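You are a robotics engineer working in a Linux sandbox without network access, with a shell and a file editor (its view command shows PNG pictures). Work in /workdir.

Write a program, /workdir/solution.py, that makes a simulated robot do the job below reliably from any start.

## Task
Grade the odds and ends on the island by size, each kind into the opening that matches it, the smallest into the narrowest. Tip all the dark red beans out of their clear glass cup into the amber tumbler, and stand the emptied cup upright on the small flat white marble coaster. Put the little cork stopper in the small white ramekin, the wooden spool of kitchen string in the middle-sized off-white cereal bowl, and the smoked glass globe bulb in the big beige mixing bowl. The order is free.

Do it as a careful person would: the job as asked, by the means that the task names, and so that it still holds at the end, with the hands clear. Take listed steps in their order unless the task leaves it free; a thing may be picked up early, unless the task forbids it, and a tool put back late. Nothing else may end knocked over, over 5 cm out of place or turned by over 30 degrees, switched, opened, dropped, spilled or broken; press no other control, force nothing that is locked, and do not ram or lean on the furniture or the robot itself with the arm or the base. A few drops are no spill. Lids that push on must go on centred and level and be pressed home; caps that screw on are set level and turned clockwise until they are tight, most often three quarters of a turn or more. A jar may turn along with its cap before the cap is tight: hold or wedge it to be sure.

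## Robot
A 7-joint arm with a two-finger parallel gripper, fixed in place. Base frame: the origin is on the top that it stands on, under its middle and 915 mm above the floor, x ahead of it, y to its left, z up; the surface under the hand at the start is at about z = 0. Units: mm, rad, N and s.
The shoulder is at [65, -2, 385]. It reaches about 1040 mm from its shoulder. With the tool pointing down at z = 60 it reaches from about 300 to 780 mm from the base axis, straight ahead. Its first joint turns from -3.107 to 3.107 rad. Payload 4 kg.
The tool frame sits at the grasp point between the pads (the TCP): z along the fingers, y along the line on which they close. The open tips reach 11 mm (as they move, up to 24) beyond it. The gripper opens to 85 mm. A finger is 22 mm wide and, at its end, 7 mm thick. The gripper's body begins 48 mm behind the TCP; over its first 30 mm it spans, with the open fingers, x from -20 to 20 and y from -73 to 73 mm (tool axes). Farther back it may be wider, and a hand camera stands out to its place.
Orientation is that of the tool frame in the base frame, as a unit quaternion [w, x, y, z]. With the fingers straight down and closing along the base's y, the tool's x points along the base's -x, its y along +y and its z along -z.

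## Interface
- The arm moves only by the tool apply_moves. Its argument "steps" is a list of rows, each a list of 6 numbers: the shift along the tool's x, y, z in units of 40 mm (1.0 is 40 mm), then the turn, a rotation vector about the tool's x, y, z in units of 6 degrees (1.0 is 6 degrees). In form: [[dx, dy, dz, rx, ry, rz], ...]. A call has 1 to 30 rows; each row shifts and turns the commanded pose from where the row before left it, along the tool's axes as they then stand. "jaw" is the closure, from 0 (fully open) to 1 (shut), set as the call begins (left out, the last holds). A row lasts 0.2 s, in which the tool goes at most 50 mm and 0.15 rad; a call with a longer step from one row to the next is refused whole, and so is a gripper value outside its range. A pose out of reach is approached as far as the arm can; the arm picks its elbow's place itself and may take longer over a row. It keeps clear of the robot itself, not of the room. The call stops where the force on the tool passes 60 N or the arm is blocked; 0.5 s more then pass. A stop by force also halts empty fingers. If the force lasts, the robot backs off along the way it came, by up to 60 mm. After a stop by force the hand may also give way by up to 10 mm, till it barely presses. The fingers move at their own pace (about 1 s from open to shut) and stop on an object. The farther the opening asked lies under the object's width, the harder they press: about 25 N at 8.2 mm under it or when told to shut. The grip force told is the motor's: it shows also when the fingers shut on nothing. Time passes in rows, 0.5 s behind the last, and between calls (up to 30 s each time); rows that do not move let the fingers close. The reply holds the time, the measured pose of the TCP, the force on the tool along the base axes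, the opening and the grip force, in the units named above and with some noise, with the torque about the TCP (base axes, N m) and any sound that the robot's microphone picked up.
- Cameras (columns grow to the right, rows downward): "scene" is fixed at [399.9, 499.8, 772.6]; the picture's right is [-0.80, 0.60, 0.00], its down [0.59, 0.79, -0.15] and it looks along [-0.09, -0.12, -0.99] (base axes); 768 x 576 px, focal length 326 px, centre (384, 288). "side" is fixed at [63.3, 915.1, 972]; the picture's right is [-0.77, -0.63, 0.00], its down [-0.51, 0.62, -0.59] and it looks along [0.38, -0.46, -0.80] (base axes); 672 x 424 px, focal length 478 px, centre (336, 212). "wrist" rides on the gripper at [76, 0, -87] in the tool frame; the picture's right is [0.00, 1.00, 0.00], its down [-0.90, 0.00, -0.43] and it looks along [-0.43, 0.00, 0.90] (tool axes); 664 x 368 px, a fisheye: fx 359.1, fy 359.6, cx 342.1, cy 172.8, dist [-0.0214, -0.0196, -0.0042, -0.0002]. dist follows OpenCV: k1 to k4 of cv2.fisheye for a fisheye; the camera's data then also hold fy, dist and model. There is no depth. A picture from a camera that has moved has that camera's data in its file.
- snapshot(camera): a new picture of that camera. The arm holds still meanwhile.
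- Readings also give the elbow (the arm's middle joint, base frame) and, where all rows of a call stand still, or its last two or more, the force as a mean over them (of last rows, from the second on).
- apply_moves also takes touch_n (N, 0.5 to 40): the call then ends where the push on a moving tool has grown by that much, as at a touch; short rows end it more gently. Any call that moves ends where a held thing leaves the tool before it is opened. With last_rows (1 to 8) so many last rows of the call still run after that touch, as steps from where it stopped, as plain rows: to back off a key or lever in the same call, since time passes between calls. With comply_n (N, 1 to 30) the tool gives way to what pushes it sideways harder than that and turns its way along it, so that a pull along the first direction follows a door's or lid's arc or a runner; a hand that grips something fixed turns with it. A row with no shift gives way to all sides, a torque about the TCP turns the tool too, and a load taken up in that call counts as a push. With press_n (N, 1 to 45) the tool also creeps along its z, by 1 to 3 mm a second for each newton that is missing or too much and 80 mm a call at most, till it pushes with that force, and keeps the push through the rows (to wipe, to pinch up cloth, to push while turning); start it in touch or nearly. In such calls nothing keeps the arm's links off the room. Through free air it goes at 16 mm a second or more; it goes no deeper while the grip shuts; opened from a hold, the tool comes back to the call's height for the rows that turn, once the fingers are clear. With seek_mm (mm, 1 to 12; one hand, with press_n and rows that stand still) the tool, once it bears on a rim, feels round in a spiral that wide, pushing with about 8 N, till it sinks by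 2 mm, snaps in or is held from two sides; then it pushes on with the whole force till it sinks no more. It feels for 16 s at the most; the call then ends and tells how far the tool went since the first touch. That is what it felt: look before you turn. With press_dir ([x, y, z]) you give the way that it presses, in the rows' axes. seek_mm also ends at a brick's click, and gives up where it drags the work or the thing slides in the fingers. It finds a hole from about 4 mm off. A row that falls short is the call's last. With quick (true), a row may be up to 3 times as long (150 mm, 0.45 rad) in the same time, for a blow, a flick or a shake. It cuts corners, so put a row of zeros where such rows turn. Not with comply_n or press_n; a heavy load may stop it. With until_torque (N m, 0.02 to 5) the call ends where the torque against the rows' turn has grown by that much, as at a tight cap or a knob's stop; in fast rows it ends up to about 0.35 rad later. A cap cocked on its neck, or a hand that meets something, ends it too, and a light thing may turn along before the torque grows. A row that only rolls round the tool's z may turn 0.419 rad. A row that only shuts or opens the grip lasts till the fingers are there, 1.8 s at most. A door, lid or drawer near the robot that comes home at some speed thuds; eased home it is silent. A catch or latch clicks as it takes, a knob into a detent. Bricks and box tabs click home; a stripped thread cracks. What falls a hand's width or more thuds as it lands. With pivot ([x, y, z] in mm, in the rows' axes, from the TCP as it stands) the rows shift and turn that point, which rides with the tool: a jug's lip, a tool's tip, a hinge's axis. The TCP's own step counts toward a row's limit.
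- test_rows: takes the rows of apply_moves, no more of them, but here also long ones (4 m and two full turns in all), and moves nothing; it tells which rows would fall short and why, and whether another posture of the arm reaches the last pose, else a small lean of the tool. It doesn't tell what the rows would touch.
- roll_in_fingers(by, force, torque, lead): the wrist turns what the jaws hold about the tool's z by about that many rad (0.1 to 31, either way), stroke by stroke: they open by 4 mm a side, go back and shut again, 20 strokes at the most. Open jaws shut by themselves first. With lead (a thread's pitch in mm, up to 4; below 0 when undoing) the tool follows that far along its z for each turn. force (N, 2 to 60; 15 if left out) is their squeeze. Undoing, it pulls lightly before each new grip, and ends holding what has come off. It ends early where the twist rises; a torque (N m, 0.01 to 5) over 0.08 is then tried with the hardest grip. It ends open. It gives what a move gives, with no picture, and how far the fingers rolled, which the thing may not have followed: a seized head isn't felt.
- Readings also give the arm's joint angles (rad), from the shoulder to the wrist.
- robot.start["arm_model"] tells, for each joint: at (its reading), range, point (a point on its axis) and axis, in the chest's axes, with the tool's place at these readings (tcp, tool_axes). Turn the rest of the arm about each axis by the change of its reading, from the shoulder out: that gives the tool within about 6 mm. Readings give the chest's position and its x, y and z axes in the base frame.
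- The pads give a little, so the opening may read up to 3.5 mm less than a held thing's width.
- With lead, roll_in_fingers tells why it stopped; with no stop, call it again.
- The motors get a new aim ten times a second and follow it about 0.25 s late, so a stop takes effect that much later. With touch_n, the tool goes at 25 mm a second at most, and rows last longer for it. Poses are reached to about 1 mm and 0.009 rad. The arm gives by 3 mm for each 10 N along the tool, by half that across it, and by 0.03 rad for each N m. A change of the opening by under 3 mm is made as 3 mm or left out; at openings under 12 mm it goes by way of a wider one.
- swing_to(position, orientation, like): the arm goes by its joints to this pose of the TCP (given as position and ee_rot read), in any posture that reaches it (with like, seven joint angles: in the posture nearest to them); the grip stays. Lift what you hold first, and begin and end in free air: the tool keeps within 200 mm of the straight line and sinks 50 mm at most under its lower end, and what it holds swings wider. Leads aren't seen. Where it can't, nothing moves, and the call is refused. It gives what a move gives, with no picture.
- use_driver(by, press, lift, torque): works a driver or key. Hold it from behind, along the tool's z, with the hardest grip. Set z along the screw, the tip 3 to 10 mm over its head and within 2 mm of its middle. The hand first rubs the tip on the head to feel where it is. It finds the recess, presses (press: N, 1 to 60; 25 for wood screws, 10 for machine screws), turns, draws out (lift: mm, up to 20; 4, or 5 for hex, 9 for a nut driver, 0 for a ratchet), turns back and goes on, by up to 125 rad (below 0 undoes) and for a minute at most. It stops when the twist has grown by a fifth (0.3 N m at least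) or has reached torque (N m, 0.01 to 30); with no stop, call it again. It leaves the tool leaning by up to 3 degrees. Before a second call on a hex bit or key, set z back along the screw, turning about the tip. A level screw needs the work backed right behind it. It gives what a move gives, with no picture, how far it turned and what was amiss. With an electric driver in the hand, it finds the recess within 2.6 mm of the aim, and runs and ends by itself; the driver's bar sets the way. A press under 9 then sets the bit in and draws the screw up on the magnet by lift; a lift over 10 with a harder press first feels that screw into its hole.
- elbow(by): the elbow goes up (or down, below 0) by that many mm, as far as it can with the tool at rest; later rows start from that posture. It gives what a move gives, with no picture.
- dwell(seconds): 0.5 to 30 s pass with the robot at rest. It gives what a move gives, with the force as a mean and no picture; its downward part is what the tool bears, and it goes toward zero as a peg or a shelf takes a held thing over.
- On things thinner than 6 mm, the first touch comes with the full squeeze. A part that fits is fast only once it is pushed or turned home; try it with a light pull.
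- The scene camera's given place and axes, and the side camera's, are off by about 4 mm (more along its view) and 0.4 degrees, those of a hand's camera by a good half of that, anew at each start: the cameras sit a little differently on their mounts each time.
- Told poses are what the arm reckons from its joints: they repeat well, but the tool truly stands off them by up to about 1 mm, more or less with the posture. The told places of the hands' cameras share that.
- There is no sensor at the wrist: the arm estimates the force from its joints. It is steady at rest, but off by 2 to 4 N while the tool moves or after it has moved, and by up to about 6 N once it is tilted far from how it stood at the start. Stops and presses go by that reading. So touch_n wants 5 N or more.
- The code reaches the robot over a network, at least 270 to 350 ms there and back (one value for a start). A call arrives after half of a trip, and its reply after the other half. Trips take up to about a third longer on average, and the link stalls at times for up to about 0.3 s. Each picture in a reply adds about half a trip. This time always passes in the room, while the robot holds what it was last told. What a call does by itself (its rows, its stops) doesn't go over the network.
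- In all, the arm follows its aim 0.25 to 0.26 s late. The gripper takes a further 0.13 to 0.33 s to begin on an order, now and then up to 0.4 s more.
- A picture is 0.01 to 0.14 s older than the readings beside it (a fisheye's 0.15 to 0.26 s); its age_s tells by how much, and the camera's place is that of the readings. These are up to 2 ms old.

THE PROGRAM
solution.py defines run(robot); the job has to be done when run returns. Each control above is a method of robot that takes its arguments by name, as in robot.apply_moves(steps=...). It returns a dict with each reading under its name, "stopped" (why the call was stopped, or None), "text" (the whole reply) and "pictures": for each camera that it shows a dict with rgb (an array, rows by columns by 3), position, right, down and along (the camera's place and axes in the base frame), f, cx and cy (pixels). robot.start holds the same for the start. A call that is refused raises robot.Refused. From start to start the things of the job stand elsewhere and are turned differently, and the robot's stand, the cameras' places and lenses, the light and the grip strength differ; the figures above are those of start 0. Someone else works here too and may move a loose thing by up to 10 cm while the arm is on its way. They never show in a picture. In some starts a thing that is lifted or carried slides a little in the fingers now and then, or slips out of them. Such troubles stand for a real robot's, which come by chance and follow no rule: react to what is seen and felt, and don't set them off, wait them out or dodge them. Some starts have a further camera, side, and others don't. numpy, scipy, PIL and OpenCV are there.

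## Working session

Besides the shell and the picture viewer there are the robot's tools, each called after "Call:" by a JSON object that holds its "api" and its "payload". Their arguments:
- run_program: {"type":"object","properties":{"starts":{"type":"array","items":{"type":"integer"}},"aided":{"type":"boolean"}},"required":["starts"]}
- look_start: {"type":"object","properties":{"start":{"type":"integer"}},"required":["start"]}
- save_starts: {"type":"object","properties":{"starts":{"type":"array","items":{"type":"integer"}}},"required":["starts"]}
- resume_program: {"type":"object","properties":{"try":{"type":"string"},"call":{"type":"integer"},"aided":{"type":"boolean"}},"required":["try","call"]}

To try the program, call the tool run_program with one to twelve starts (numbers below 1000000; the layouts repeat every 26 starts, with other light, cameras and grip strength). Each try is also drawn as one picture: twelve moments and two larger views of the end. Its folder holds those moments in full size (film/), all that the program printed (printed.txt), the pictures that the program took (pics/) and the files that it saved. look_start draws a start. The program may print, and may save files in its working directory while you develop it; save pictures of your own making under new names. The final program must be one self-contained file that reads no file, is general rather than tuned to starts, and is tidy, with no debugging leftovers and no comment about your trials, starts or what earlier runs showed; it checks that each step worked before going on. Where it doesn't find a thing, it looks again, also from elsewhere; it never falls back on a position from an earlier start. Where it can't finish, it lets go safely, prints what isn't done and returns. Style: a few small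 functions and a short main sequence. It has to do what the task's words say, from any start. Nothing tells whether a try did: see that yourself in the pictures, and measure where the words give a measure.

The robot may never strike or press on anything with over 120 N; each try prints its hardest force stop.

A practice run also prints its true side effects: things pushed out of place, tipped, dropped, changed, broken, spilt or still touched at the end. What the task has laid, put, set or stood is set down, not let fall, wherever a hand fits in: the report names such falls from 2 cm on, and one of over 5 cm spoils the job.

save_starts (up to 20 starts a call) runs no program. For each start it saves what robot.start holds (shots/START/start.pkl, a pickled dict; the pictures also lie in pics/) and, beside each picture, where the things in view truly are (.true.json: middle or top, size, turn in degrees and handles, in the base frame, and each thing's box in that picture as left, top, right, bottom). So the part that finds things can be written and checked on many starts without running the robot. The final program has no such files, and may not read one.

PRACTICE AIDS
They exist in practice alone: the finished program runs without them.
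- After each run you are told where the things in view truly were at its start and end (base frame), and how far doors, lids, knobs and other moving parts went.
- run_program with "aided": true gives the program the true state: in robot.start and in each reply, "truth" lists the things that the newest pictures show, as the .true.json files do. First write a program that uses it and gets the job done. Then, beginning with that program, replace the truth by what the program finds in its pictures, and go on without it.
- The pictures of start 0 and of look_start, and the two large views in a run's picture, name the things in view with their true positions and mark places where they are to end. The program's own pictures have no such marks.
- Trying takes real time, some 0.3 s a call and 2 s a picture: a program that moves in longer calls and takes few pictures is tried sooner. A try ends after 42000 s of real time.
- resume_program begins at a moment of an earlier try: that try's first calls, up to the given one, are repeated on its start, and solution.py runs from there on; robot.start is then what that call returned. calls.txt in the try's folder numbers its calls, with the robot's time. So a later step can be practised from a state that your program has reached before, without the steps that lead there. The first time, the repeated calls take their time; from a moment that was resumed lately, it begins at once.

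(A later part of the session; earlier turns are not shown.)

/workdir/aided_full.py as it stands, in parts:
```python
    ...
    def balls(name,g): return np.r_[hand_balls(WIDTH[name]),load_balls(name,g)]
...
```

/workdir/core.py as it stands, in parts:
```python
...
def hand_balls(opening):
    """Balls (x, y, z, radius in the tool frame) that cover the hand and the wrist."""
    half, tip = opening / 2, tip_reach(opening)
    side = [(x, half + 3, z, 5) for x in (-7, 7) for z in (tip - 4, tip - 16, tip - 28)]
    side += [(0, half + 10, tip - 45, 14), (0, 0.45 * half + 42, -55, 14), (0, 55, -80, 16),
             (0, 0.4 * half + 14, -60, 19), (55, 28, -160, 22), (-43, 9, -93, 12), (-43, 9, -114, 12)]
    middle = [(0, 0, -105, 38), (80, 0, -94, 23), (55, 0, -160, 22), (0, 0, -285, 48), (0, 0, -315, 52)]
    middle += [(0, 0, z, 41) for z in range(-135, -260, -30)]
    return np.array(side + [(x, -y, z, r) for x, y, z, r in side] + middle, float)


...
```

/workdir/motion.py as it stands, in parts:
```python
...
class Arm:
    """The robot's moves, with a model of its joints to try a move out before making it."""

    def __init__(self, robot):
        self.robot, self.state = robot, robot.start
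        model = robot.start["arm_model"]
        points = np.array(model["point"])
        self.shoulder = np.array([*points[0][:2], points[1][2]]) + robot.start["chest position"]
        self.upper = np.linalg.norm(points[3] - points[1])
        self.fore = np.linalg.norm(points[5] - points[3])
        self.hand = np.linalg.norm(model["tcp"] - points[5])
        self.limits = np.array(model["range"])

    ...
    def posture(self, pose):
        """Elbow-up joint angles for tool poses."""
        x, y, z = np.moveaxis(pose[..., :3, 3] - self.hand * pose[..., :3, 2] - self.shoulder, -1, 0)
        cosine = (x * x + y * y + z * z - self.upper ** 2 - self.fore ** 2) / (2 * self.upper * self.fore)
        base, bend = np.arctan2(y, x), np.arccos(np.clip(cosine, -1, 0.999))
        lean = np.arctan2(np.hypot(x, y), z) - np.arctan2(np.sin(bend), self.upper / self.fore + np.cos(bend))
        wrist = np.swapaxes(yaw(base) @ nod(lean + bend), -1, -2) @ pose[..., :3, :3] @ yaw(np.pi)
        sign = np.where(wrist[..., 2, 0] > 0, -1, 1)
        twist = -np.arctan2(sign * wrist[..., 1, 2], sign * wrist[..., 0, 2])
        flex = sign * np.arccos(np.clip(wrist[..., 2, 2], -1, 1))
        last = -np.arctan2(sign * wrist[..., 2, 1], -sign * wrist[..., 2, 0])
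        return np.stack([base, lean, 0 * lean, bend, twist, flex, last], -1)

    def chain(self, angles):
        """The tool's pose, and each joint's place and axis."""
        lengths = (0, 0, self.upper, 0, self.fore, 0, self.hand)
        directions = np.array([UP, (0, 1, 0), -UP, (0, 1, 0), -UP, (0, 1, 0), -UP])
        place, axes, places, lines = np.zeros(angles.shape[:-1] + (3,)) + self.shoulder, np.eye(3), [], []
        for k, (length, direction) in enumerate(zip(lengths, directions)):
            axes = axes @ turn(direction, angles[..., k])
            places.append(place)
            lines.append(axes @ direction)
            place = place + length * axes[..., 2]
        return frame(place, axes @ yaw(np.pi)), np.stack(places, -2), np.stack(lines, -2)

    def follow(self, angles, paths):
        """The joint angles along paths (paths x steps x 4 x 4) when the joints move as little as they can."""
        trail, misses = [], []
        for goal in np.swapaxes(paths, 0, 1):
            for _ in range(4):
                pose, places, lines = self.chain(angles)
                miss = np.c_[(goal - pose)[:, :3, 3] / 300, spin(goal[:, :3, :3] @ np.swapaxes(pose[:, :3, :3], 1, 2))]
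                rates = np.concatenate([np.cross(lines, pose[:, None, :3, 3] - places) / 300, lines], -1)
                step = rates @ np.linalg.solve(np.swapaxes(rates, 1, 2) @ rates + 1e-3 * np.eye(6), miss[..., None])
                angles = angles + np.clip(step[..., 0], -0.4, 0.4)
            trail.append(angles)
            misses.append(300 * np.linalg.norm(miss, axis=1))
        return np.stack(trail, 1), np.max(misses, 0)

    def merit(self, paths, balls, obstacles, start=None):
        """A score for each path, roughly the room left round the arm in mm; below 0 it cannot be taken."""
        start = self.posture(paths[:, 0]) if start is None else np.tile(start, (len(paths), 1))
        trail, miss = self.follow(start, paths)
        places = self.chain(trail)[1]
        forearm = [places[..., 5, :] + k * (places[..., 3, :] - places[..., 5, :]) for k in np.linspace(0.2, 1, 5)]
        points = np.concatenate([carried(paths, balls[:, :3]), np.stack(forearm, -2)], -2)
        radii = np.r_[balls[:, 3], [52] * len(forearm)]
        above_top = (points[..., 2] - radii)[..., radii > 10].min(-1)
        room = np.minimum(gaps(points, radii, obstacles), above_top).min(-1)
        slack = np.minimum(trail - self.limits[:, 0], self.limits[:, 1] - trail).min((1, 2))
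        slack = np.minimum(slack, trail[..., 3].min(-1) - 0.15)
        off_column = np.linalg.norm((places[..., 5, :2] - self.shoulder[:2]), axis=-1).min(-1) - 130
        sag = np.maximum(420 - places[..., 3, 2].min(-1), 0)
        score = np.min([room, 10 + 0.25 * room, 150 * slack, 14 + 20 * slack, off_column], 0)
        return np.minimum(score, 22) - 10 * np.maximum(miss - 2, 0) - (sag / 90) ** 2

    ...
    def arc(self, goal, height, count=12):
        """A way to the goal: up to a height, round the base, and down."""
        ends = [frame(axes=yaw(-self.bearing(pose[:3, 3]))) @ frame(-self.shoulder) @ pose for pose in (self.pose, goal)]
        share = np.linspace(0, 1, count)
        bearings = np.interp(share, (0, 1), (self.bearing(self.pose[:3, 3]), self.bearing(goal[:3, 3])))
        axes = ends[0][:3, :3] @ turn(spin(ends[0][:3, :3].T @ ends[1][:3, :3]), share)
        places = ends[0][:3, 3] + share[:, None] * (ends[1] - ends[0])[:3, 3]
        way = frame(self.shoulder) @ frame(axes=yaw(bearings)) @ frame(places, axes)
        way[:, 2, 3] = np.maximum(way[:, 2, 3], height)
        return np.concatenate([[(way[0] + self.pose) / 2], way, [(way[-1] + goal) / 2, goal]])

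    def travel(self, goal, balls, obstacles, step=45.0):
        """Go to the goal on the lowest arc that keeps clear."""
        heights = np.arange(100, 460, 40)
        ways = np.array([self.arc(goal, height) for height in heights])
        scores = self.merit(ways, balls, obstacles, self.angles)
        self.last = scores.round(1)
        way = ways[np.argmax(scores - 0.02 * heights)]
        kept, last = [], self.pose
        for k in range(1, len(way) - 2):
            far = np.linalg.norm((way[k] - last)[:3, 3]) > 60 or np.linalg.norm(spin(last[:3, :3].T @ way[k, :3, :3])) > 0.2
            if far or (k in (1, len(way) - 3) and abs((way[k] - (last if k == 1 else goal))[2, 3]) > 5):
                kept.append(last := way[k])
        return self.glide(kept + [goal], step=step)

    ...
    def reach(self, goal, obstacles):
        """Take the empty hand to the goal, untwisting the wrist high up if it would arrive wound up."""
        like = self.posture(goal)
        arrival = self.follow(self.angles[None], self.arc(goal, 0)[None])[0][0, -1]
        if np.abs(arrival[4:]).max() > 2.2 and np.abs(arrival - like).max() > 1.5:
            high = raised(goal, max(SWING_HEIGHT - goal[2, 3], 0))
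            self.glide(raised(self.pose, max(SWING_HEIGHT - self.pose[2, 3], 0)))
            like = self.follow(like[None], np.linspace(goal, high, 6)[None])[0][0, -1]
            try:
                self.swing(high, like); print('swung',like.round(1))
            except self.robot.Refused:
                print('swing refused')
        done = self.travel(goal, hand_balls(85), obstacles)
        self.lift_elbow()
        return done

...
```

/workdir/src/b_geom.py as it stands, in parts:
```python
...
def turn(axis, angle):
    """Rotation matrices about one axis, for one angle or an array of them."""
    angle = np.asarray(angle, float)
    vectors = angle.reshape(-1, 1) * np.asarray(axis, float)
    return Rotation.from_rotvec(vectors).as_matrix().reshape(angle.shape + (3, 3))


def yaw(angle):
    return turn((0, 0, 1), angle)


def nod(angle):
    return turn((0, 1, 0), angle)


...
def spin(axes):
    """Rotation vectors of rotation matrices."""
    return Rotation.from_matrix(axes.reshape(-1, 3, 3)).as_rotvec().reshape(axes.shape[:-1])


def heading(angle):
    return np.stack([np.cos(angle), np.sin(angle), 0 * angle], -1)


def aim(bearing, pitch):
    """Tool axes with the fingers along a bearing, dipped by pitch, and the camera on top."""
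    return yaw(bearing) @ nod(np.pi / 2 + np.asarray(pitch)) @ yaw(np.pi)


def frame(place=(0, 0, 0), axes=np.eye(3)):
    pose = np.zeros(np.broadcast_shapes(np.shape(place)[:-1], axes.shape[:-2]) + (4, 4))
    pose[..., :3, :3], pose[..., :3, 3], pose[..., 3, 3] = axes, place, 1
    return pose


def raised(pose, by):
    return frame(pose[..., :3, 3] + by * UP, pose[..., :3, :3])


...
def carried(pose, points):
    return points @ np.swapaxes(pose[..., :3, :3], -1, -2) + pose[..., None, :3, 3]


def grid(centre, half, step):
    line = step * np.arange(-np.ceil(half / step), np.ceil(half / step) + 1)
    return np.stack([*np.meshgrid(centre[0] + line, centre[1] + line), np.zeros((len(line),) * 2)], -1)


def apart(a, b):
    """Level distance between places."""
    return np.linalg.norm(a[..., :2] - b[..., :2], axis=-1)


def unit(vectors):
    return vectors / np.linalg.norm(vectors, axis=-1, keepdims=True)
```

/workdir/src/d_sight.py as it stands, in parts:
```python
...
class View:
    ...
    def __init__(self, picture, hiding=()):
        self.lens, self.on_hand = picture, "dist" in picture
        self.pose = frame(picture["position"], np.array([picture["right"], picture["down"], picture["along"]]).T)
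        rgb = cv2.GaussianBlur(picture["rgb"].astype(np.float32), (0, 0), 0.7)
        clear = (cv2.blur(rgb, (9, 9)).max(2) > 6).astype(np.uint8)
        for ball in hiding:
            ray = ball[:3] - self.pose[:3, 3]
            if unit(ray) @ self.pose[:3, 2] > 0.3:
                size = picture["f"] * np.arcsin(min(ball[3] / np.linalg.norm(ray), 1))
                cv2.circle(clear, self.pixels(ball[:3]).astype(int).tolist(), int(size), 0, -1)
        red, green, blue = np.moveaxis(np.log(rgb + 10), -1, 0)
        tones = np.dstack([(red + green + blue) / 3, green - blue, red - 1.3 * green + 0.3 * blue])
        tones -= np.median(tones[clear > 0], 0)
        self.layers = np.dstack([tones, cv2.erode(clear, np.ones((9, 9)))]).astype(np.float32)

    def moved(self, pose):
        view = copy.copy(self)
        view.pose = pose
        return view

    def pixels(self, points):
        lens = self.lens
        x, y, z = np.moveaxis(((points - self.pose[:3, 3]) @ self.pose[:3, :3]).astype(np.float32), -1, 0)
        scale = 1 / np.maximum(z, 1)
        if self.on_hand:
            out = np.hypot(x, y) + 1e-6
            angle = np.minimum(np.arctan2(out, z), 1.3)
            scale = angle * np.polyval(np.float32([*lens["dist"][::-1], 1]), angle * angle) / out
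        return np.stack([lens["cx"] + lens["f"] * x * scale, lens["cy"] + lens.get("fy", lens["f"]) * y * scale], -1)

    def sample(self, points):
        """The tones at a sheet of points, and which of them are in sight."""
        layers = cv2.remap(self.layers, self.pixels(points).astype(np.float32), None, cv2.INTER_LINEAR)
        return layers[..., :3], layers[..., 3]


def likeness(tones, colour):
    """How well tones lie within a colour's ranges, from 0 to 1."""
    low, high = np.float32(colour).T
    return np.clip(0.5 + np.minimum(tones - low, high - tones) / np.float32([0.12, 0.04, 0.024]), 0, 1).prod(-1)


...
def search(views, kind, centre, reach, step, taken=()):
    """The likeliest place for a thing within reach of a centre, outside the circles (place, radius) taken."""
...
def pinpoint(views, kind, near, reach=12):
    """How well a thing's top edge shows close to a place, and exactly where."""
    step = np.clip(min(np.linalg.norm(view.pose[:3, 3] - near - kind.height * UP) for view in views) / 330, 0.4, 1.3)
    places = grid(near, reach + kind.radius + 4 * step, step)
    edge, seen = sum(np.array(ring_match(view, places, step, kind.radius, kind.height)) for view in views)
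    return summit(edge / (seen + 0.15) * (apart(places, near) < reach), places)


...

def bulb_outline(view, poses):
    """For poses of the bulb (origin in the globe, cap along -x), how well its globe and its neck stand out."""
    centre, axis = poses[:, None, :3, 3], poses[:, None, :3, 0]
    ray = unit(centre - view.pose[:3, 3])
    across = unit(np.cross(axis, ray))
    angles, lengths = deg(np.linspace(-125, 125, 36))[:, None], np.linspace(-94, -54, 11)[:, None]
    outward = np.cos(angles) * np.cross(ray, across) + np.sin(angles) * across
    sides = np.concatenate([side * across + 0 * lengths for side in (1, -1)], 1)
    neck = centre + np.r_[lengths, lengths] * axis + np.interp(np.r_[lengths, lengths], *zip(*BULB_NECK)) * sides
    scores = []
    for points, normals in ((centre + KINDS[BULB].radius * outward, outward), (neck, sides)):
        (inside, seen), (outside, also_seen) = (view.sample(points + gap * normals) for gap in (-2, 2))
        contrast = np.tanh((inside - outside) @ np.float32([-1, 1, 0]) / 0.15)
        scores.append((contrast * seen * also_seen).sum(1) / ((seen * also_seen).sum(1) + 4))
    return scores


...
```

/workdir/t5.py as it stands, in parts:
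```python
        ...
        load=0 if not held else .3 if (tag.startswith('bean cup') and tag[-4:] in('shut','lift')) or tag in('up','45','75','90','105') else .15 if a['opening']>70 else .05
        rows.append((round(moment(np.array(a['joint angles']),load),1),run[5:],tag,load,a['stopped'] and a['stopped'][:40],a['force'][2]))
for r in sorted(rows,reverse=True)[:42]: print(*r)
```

```bash
cd /workdir; cat > src/a_head.py <<'EOF'
"""Grade the bulb, the spool and the cork into their bowls, and tip the beans into the tumbler.

Things are found by their rims and colours in pictures from several sides, and found once more from
close by before the hand gets to them. Each move is first tried on a model of the arm. A step that
does not work out raises Setback; the hand then draws clear, looks anew and tries again.
"""

import copy
import itertools
from collections import namedtuple

import cv2
import numpy as np
from scipy.optimize import least_squares
from scipy.spatial.transform import Rotation

deg = np.radians
UP = np.array([0.0, 0.0, 1.0])

CUP, TUMBLER, COASTER = "bean cup", "amber tumbler", "coaster"
CORK, SPOOL, BULB = "cork", "spool", "bulb"
RAMEKIN, CEREAL, MIXING = "ramekin", "cereal bowl", "mixing bowl"
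PLACE_FOR = {BULB: MIXING, SPOOL: CEREAL, CORK: RAMEKIN, CUP: COASTER}

# The radius and height (mm) of each thing's top edge, the height at which its colour shows best,
# its lightness, yellowness and redness against the marble, and the least score that counts as seen.
Kind = namedtuple("Kind", "radius height level colour least")
BEANS = ((-9, -0.4), (-0.3, 0.2), (0.06, 9))
KINDS = {
    CUP: Kind(38.5, 100, 40, BEANS, 0.15),
    TUMBLER: Kind(31, 100, 100, ((-0.9, -0.1), (0.14, 0.9), (0.04, 0.5)), 0.26),
    SPOOL: Kind(29.5, 60, 60, ((-0.35, 0.15), (0.14, 0.4), (0.025, 0.11)), 0.38),
    MIXING: Kind(108.5, 90, 60, ((-0.3, 0.25), (-0.03, 0.1), (-0.02, 0.035)), 0.28),
    CEREAL: Kind(71.5, 60, 60, ((-0.2, 0.4), (-0.2, -0.02), (-0.03, 0.03)), 0.35),
    RAMEKIN: Kind(44.5, 40, 40, ((-0.25, 0.4), (-0.2, -0.025), (-0.03, 0.03)), 0.38),
    COASTER: Kind(48, 8, 8, ((0.02, 0.6), (-0.25, -0.04), (-0.06, 0.04)), 0.38),
    BULB: Kind(44, 42, 42, ((-9, -0.2), (-0.05, 0.3), (-0.15, -0.015)), 0.14),
    CORK: Kind(11.5, 34, 34, ((-0.5, 0.1), (0.08, 0.32), (0.055, 0.18)), 0.3),
}
WOOD = ((-0.5, 0.2), (0.07, 0.4), (0.0, 0.12))
DARK = ((-9, -0.3), (-9, 0.0), (-9, 9))
HOLLOW = {RAMEKIN: 36, CEREAL: 58, MIXING: 92}
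FLOOR = {RAMEKIN: 6, CEREAL: 7, MIXING: 8, COASTER: 8}
BULB_TILT = deg(19)
BULB_NECK = ((-96, 12), (-75, 12), (-68, 12.5), (-60, 15), (-52, 20))

# Openings (mm): to come at a thing, the least and the most that mean it is held, and to let go of it.
Jaws = namedtuple("Jaws", "wide least most release")
JAWS = {BULB: Jaws(80, 18, 74, 78), SPOOL: Jaws(85, 48, 66, 74), CORK: Jaws(52, 12, 40, 36), CUP: Jaws(85, 64, 81, 85)}

SHOULDER_LIMIT = 30.0  # N m of the arm's own weight up to which it still lifts the full cup
TRIES = 4


class Setback(Exception):
    """A step did not work out; the text says why."""
EOF
python - <<'EOF'
s=open('/workdir/src/d_sight.py').read()
i=s.index('def bulb_outline')
s=s[:i]+'''def find_things(views, names, centre, reach, taken=()):
    """The places of those of the named things that the views show."""
    found = {}
    for name in names:
        circles = [*taken, *((place, KINDS[other].radius) for other, place in found.items())]
        score, place = search(views, KINDS[name], centre, reach, 3, circles)
        if score > KINDS[name].least:
            found[name] = place
    return found


def bulb_outline(view, poses):
    """For poses of the bulb (origin in the globe, cap along -x): the contrast round its globe and
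    along its neck, each with the number of its points that are in sight."""
    centre, axis = poses[:, None, :3, 3], poses[:, None, :3, 0]
    ray = unit(centre - view.pose[:3, 3])
    across = unit(np.cross(axis, ray))
    angles, lengths = deg(np.linspace(-125, 125, 36))[:, None], np.tile(np.linspace(-92, -54, 11), 2)[:, None]
    outward = np.cos(angles) * np.cross(ray, across) + np.sin(angles) * across
    sides = np.repeat([1, -1], 11)[:, None] * across
    globe = centre + KINDS[BULB].radius * outward
    neck = centre + lengths * axis + np.interp(lengths, *zip(*BULB_NECK)) * sides
    sums = []
    for points, normals, tone in ((globe, 2 * outward, (-7, 7, 0)), (neck, 3 * sides, (-1, 10, 0))):
        (inside, seen), (outside, also_seen) = view.sample(points - normals), view.sample(points + normals)
        contrast = np.tanh((inside - outside) @ np.float32(tone))
        sums.append([(contrast * seen * also_seen).sum(1), (seen * also_seen).sum(1)])
    return np.array(sums)


def bulb_pose(views, near, reach=15):
    """How well the bulb's outline shows close to a place, and the pose that fits it."""
    bearing = 0.0
    for half, step, swing, count in ((reach, 3, np.pi, 90), (4, 1, 0.15, 21)):
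        places = grid(near, half, step).reshape(-1, 1, 3) + KINDS[BULB].height * UP
        poses = frame(places, yaw(bearing + np.linspace(-swing, swing, count)) @ nod(-BULB_TILT)).reshape(-1, 4, 4)
        sums = sum(bulb_outline(view, poses) for view in views)
        scores = sums[:, 0] / (sums[:, 1] + 4)
        best = scores.sum(0).argmax()
        near, bearing = poses[best, :3, 3], azimuth(poses[best, :3, 0])
    return scores[:, best].min(), poses[best]


def rim_shift(view, cup):
    """How far the rim of the held cup is from where its pose has it, in the cup's axes."""
    fits = []
    for slide in range(-24, 7, 2):
        score, place = pinpoint([view.within(cup @ frame(slide * UP))], KINDS[CUP], 0 * UP)
        fits.append((score - 0.002 * abs(slide), place + slide * UP))
    score, shift = max(fits, key=lambda fit: fit[0])
    return shift if score > 0.25 else 0 * UP


def coloured_area(view, pose, radius, colour):
    """The square millimetres of a disc round a pose that show a colour."""
    places = grid((0, 0), radius, 1)
    tones, seen = view.within(pose).sample(places)
    return ((likeness(tones, colour) > 0.5) * seen * (apart(places, 0 * UP) < radius)).sum()


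def bare_top(views, places):
    """Which places show the same veins in two views, so that nothing stands on them."""
    veins = []
    for view in views:
        tones, seen = view.sample(places)
        layer = tones[..., 1] - 0.5 * tones[..., 0]
        layer = cv2.GaussianBlur(layer, (0, 0), 1) - cv2.GaussianBlur(layer, (0, 0), 4)
        veins.append(cv2.erode(seen, np.ones((9, 9))) * layer / np.sqrt(cv2.blur(layer * layer, (9, 9)) + 0.004 ** 2))
    return np.any([cv2.blur(a * b, (15, 15)) > 0.55 for a, b in itertools.combinations(veins, 2)], 0)


def tall_clutter(views, centre, taken):
    """Tubes round what else stands on the top: wooden things are knife-block high, dark ones may be walls."""
    places = grid(centre, 680, 2.5)
    unknown = ~bare_top([view for view in views if view.on_hand], places) & (apart(places, 0 * UP) > 200)
    for place, radius in taken:
        unknown &= apart(places, place) > radius + 10
    samples = [view.sample(places + 110 * UP) for view in views]
    tubes = []
    for colour, top, nearest in ((WOOD, 190, 0), (DARK, 450, 450)):
        share = sum(likeness(tones, colour) * seen for tones, seen in samples) / sum((s for _, s in samples), 0.5)
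        solid = np.uint8(unknown & (share > 0.55) & (apart(places, 0 * UP) > nearest))
        solid = cv2.dilate(cv2.erode(solid, np.ones((15, 15))), np.ones((21, 21)))
        tubes += [(x, y, 0, 24, top) for x, y, _ in places[::12, ::12][solid[::12, ::12] > 0]]
    return tubes
'''
s=s.replace('''    def pixels(self''','''    def within(self, pose):
        """The view with places given in the axes of a pose."""
        return self.moved(np.linalg.inv(pose) @ self.pose)

    def pixels(self''')
open('/workdir/src/d_sight.py','w').write(s)
s=open('/workdir/src/b_geom.py').read()
s=s.replace('''def aim(''','''def azimuth(vector):
    return np.arctan2(vector[1], vector[0])


def aim(''')
open('/workdir/src/b_geom.py','w').write(s)
EOF
cat > src/c_arm.py <<'EOF'
# ---------------------------------------------------------------- the arm

def tip_reach(opening):
    return 24 - 13 * (opening / 85) ** 3


def hand_balls(opening):
    """Balls (x, y, z, radius in the tool frame) that cover the hand and the wrist."""
    half, tip = opening / 2, tip_reach(opening)
    side = [(x, half + 3, z, 5) for x in (-7, 7) for z in (tip - 4, tip - 16, tip - 28)]
    side += [(0, half + 10, tip - 45, 14), (0, 0.45 * half + 42, -55, 14), (0, 55, -80, 16),
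             (0, 0.4 * half + 14, -60, 19), (55, 28, -160, 22), (-43, 9, -93, 12), (-43, 9, -114, 12)]
    middle = [(0, 0, -105, 38), (80, 0, -94, 23), (55, 0, -160, 22), (0, 0, -285, 48), (0, 0, -315, 52)]
    middle += [(0, 0, z, 41) for z in range(-135, -260, -30)]
    return np.array(side + [(x, -y, z, r) for x, y, z, r in side] + middle, float)


def gaps(points, radii, tubes):
    """The least distance from balls to upright tubes (x, y, inner radius, outer radius, top)."""
    least = np.full(points.shape[:-2], 1000.0)
    low, high = points.reshape(-1, 3).min(0) - 150, points.reshape(-1, 3).max(0) + 150
    for x, y, inner, outer, top in tubes:
        if low[0] < x < high[0] and low[1] < y < high[1]:
            out = np.hypot(points[..., 0] - x, points[..., 1] - y)
            across, above = np.maximum(out - outer, inner - out if inner else -outer), points[..., 2] - top
            away = np.hypot(np.maximum(across, 0), np.maximum(above, 0)) + np.minimum(np.maximum(across, above), 0)
            least = np.minimum(least, (away - radii).min(-1))
    return least


class Arm:
    """The robot's moves, with a model of its joints to try a move out before making it."""

    def __init__(self, robot):
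        self.robot, self.state = robot, robot.start
        model = robot.start["arm_model"]
        points = np.array(model["point"])
        self.shoulder = np.array([*points[0][:2], points[1][2]]) + robot.start["chest position"]
        self.foot = self.shoulder * (1, 1, 0)
        self.upper = np.linalg.norm(points[3] - points[1])
        self.fore = np.linalg.norm(points[5] - points[3])
        self.hand = np.linalg.norm(model["tcp"] - points[5])
        self.limits = np.array(model["range"])

    @property
    def pose(self):
        w, x, y, z = self.state["ee_rot"]
        return frame(self.state["position"], Rotation.from_quat([x, y, z, w]).as_matrix())

    @property
    def angles(self):
        return np.array(self.state["joint angles"])

    @property
    def opening(self):
        return self.state["opening"]

    def bearing(self, place):
        return azimuth(place - self.foot)

    def posture(self, pose):
        """Elbow-up joint angles for tool poses."""
        x, y, z = np.moveaxis(pose[..., :3, 3] - self.hand * pose[..., :3, 2] - self.shoulder, -1, 0)
        cosine = (x * x + y * y + z * z - self.upper ** 2 - self.fore ** 2) / (2 * self.upper * self.fore)
        base, bend = np.arctan2(y, x), np.arccos(np.clip(cosine, -1, 0.999))
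        lean = np.arctan2(np.hypot(x, y), z) - np.arctan2(np.sin(bend), self.upper / self.fore + np.cos(bend))
        wrist = np.swapaxes(yaw(base) @ nod(lean + bend), -1, -2) @ pose[..., :3, :3] @ yaw(np.pi)
        sign = np.where(wrist[..., 2, 0] > 0, -1, 1)
        twist = -np.arctan2(sign * wrist[..., 1, 2], sign * wrist[..., 0, 2])
        flex = sign * np.arccos(np.clip(wrist[..., 2, 2], -1, 1))
        last = -np.arctan2(sign * wrist[..., 2, 1], -sign * wrist[..., 2, 0])
        return np.stack([base, lean, 0 * lean, bend, twist, flex, last], -1)

    def chain(self, angles):
        """The tool's pose, and each joint's place and axis."""
        lengths = (0, 0, self.upper, 0, self.fore, 0, self.hand)
        directions = np.array([UP, (0, 1, 0), -UP, (0, 1, 0), -UP, (0, 1, 0), -UP])
        place, axes, places, lines = np.zeros(angles.shape[:-1] + (3,)) + self.shoulder, np.eye(3), [], []
        for k, (length, direction) in enumerate(zip(lengths, directions)):
            axes = axes @ turn(direction, angles[..., k])
            places.append(place)
            lines.append(axes @ direction)
            place = place + length * axes[..., 2]
        return frame(place, axes @ yaw(np.pi)), np.stack(places, -2), np.stack(lines, -2)

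    def strain(self, angles):
        """By how many N m the arm's weight passes the shoulder's limit."""
        pose, places, lines = self.chain(angles)
        ends = np.stack([places[..., 3, :], places[..., 5, :], pose[..., :3, 3]], -1) - self.shoulder[:, None]
        moment = np.cross(ends @ (1.98, 1.98, 1.11), -9.81e-3 * UP)
        return np.maximum((moment * lines[..., 1, :]).sum(-1) - SHOULDER_LIMIT, 0)

    def follow(self, angles, paths):
        """The joint angles along paths (paths x steps x 4 x 4) when the joints move as little as they can."""
        trail, misses = [], []
        for goal in np.swapaxes(paths, 0, 1):
            for _ in range(4):
                pose, places, lines = self.chain(angles)
                miss = np.c_[(goal - pose)[:, :3, 3] / 300, spin(goal[:, :3, :3] @ np.swapaxes(pose[:, :3, :3], 1, 2))]
                rates = np.concatenate([np.cross(lines, pose[:, None, :3, 3] - places) / 300, lines], -1)
                step = rates @ np.linalg.solve(np.swapaxes(rates, 1, 2) @ rates + 1e-3 * np.eye(6), miss[..., None])
                angles = angles + np.clip(step[..., 0], -0.4, 0.4)
            trail.append(angles)
            misses.append(300 * np.linalg.norm(miss, axis=1))
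        return np.stack(trail, 1), np.max(misses, 0)

    def merit(self, paths, balls, obstacles, start=None, heavy=False):
        """A score for each path, roughly the room left round the arm in mm; below 0 it cannot be taken."""
        start = self.posture(paths[:, 0]) if start is None else np.tile(start, (len(paths), 1))
        trail, miss = self.follow(start, paths)
        places = self.chain(trail)[1]
        forearm = [places[..., 5, :] + k * (places[..., 3, :] - places[..., 5, :]) for k in np.linspace(0.2, 1, 5)]
        points = np.concatenate([carried(paths, balls[:, :3]), np.stack(forearm, -2)], -2)
        radii = np.r_[balls[:, 3], [52] * len(forearm)]
        above_top = (points[..., 2] - radii)[..., radii > 10].min(-1)
        room = np.minimum(gaps(points, radii, obstacles), above_top).min(-1)
        slack = np.minimum(trail - self.limits[:, 0], self.limits[:, 1] - trail).min((1, 2))
        slack = np.minimum(slack, trail[..., 3].min(-1) - 0.15)
        off_column = apart(places[..., 5, :], self.foot).min(-1) - 130
        sag = np.maximum(420 - places[..., 3, 2].min(-1), 0)
        score = np.min([room, 10 + 0.25 * room, 150 * slack, 14 + 20 * slack, off_column], 0).clip(max=22)
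        return score - 10 * np.maximum(miss - 2, 0) - (sag / 90) ** 2 - heavy * 3 * self.strain(trail).max(-1)

    def arc(self, goal, height, count=12):
        """A way to the goal: up to a height, round the base, and down."""
        bearings = [self.bearing(pose[:3, 3]) for pose in (self.pose, goal)]
        first, last = np.linalg.inv(frame(self.foot, yaw(bearings))) @ [self.pose, goal]
        share = np.linspace(0, 1, count)
        axes = first[:3, :3] @ turn(spin(first[:3, :3].T @ last[:3, :3]), share)
        way = frame(self.foot, yaw(np.linspace(*bearings, count))) @ frame(np.linspace(first, last, count)[:, :3, 3], axes)
        way[:, 2, 3] = np.maximum(way[:, 2, 3], height)
        return np.concatenate([[(way[0] + self.pose) / 2], way, [(way[-1] + goal) / 2, goal]])

    def best_from_here(self, paths, scores, balls):
        """Which of the well scored paths is best once the way to it from the present posture counts too."""
        short = np.argsort(-scores)[:16]
        whole = np.array([np.concatenate([self.arc(path[0], 0), path]) for path in paths[short]])
        ease = self.merit(whole, balls, [], self.angles)
        return short[np.argmax(scores[short] + np.minimum(ease - 12, 0))]

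    def send(self, poses, step, twist=0.12, **options):
        """Take the tool through poses in straight rows; what stopped it, if anything did."""
        rows, here = [], self.pose
        for goal in np.reshape(poses, (-1, 4, 4)):
            shift, rotation = (goal - here)[:3, 3], spin(here[:3, :3].T @ goal[:3, :3])
            count = int(np.ceil(max(np.linalg.norm(shift) / step, np.linalg.norm(rotation) / twist, 1e-6)))
            for k in range(count):
                axes = here[:3, :3] @ turn(rotation, k / count)
                rows.append(np.r_[shift @ axes / 40, np.degrees(rotation) / 6] / count)
            here = goal
        for first in range(0, len(rows), 30):
            self.state = self.robot.apply_moves(steps=np.array(rows[first:first + 30]).tolist(), **options)
            if self.state["stopped"]:
                return self.state["stopped"]
        return None

    def glide(self, poses, step, twist=0.12, **options):
        """Take the tool through poses, and make sure that it arrives."""
        stopped = self.send(poses, step, twist, **options)
        goal = np.reshape(poses, (-1, 4, 4))[-1]
        if stopped or np.linalg.norm((self.pose - goal)[:3, 3]) > 15:
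            raise Setback(f"a move was cut short ({stopped})")

    def travel(self, goal, balls, obstacles, step=45, heavy=False):
        """Go to the goal on the lowest arc that keeps clear."""
        heights = np.arange(100, 460, 40)
        ways = np.array([self.arc(goal, height) for height in heights])
        scores = self.merit(ways, balls, obstacles, self.angles, heavy)
        if scores.max() < -15:
            raise Setback("there is no clear way")
        way = ways[np.argmax(scores - 0.02 * heights)]
        kept = [self.pose, way[1]] if way[1, 2, 3] > self.pose[2, 3] + 5 else [self.pose]
        for pose in way[2:-3]:
            if apart(pose[:3, 3], kept[-1][:3, 3]) > 60 or np.linalg.norm(spin(kept[-1][:3, :3].T @ pose[:3, :3])) > 0.2:
                kept.append(pose)
        self.glide(kept[1:] + ([way[-3], goal] if way[-3, 2, 3] > goal[2, 3] + 5 else [goal]), step)
        if abs(self.angles[2]) > 0.45:
            self.state = self.robot.elbow(by=300)

    def reach(self, goal, obstacles):
        """Take the empty hand to the goal, untwisting the wrist high up if it would arrive wound up."""
        like = self.posture(goal)
        arrival = self.follow(self.angles[None], self.arc(goal, 0)[None])[0][0, -1]
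        if np.abs(arrival[4:]).max() > 2.2 and np.abs(arrival - like).max() > 1.5:
            high = raised(goal, max(300 - goal[2, 3], 0))
            self.rise(300)
            self.swing(high, self.follow(like[None], np.linspace(goal, high, 6)[None])[0][0, -1])
        self.travel(goal, hand_balls(85), obstacles)

    def swing(self, pose, like):
        x, y, z, w = Rotation.from_matrix(pose[:3, :3]).as_quat().tolist()
        try:
            self.state = self.robot.swing_to(position=pose[:3, 3].tolist(), orientation=[w, x, y, z], like=like.tolist())
        except self.robot.Refused:
            self.state = self.robot.elbow(by=300)

    def rise(self, height, step=40, heavy=False):
        """Go straight up to a height; a heavy load at full stretch is drawn in until the shoulder bears it."""
        inward = 25 * heavy * self.strain(self.angles) * heading(self.bearing(self.pose[:3, 3]))
        if inward.any():
            self.glide([raised(self.pose, 10), frame(10 * UP - inward) @ self.pose], 3)
        if self.pose[2, 3] < height - 2:
            self.glide(raised(self.pose, height - self.pose[2, 3]), step)

    def jaws(self, opening):
        self.state = self.robot.apply_moves(steps=[[0.0] * 6], jaw=closure(opening))


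def closure(opening):
    return float(np.clip(1 - opening / 85, 0, 1))
EOF
python - <<'EOF'
# lumped weights of elbow, wrist, tcp
e=2.327*.508+1.608*(1-.504); w=1.608*.504+.678*(1-.147)+.5*.56+1.1*.28; t=.678*.147+.5*.44+1.1*.72; print(e,w,t)
EOF
```

```text
1.979684 1.976766 1.111666
```

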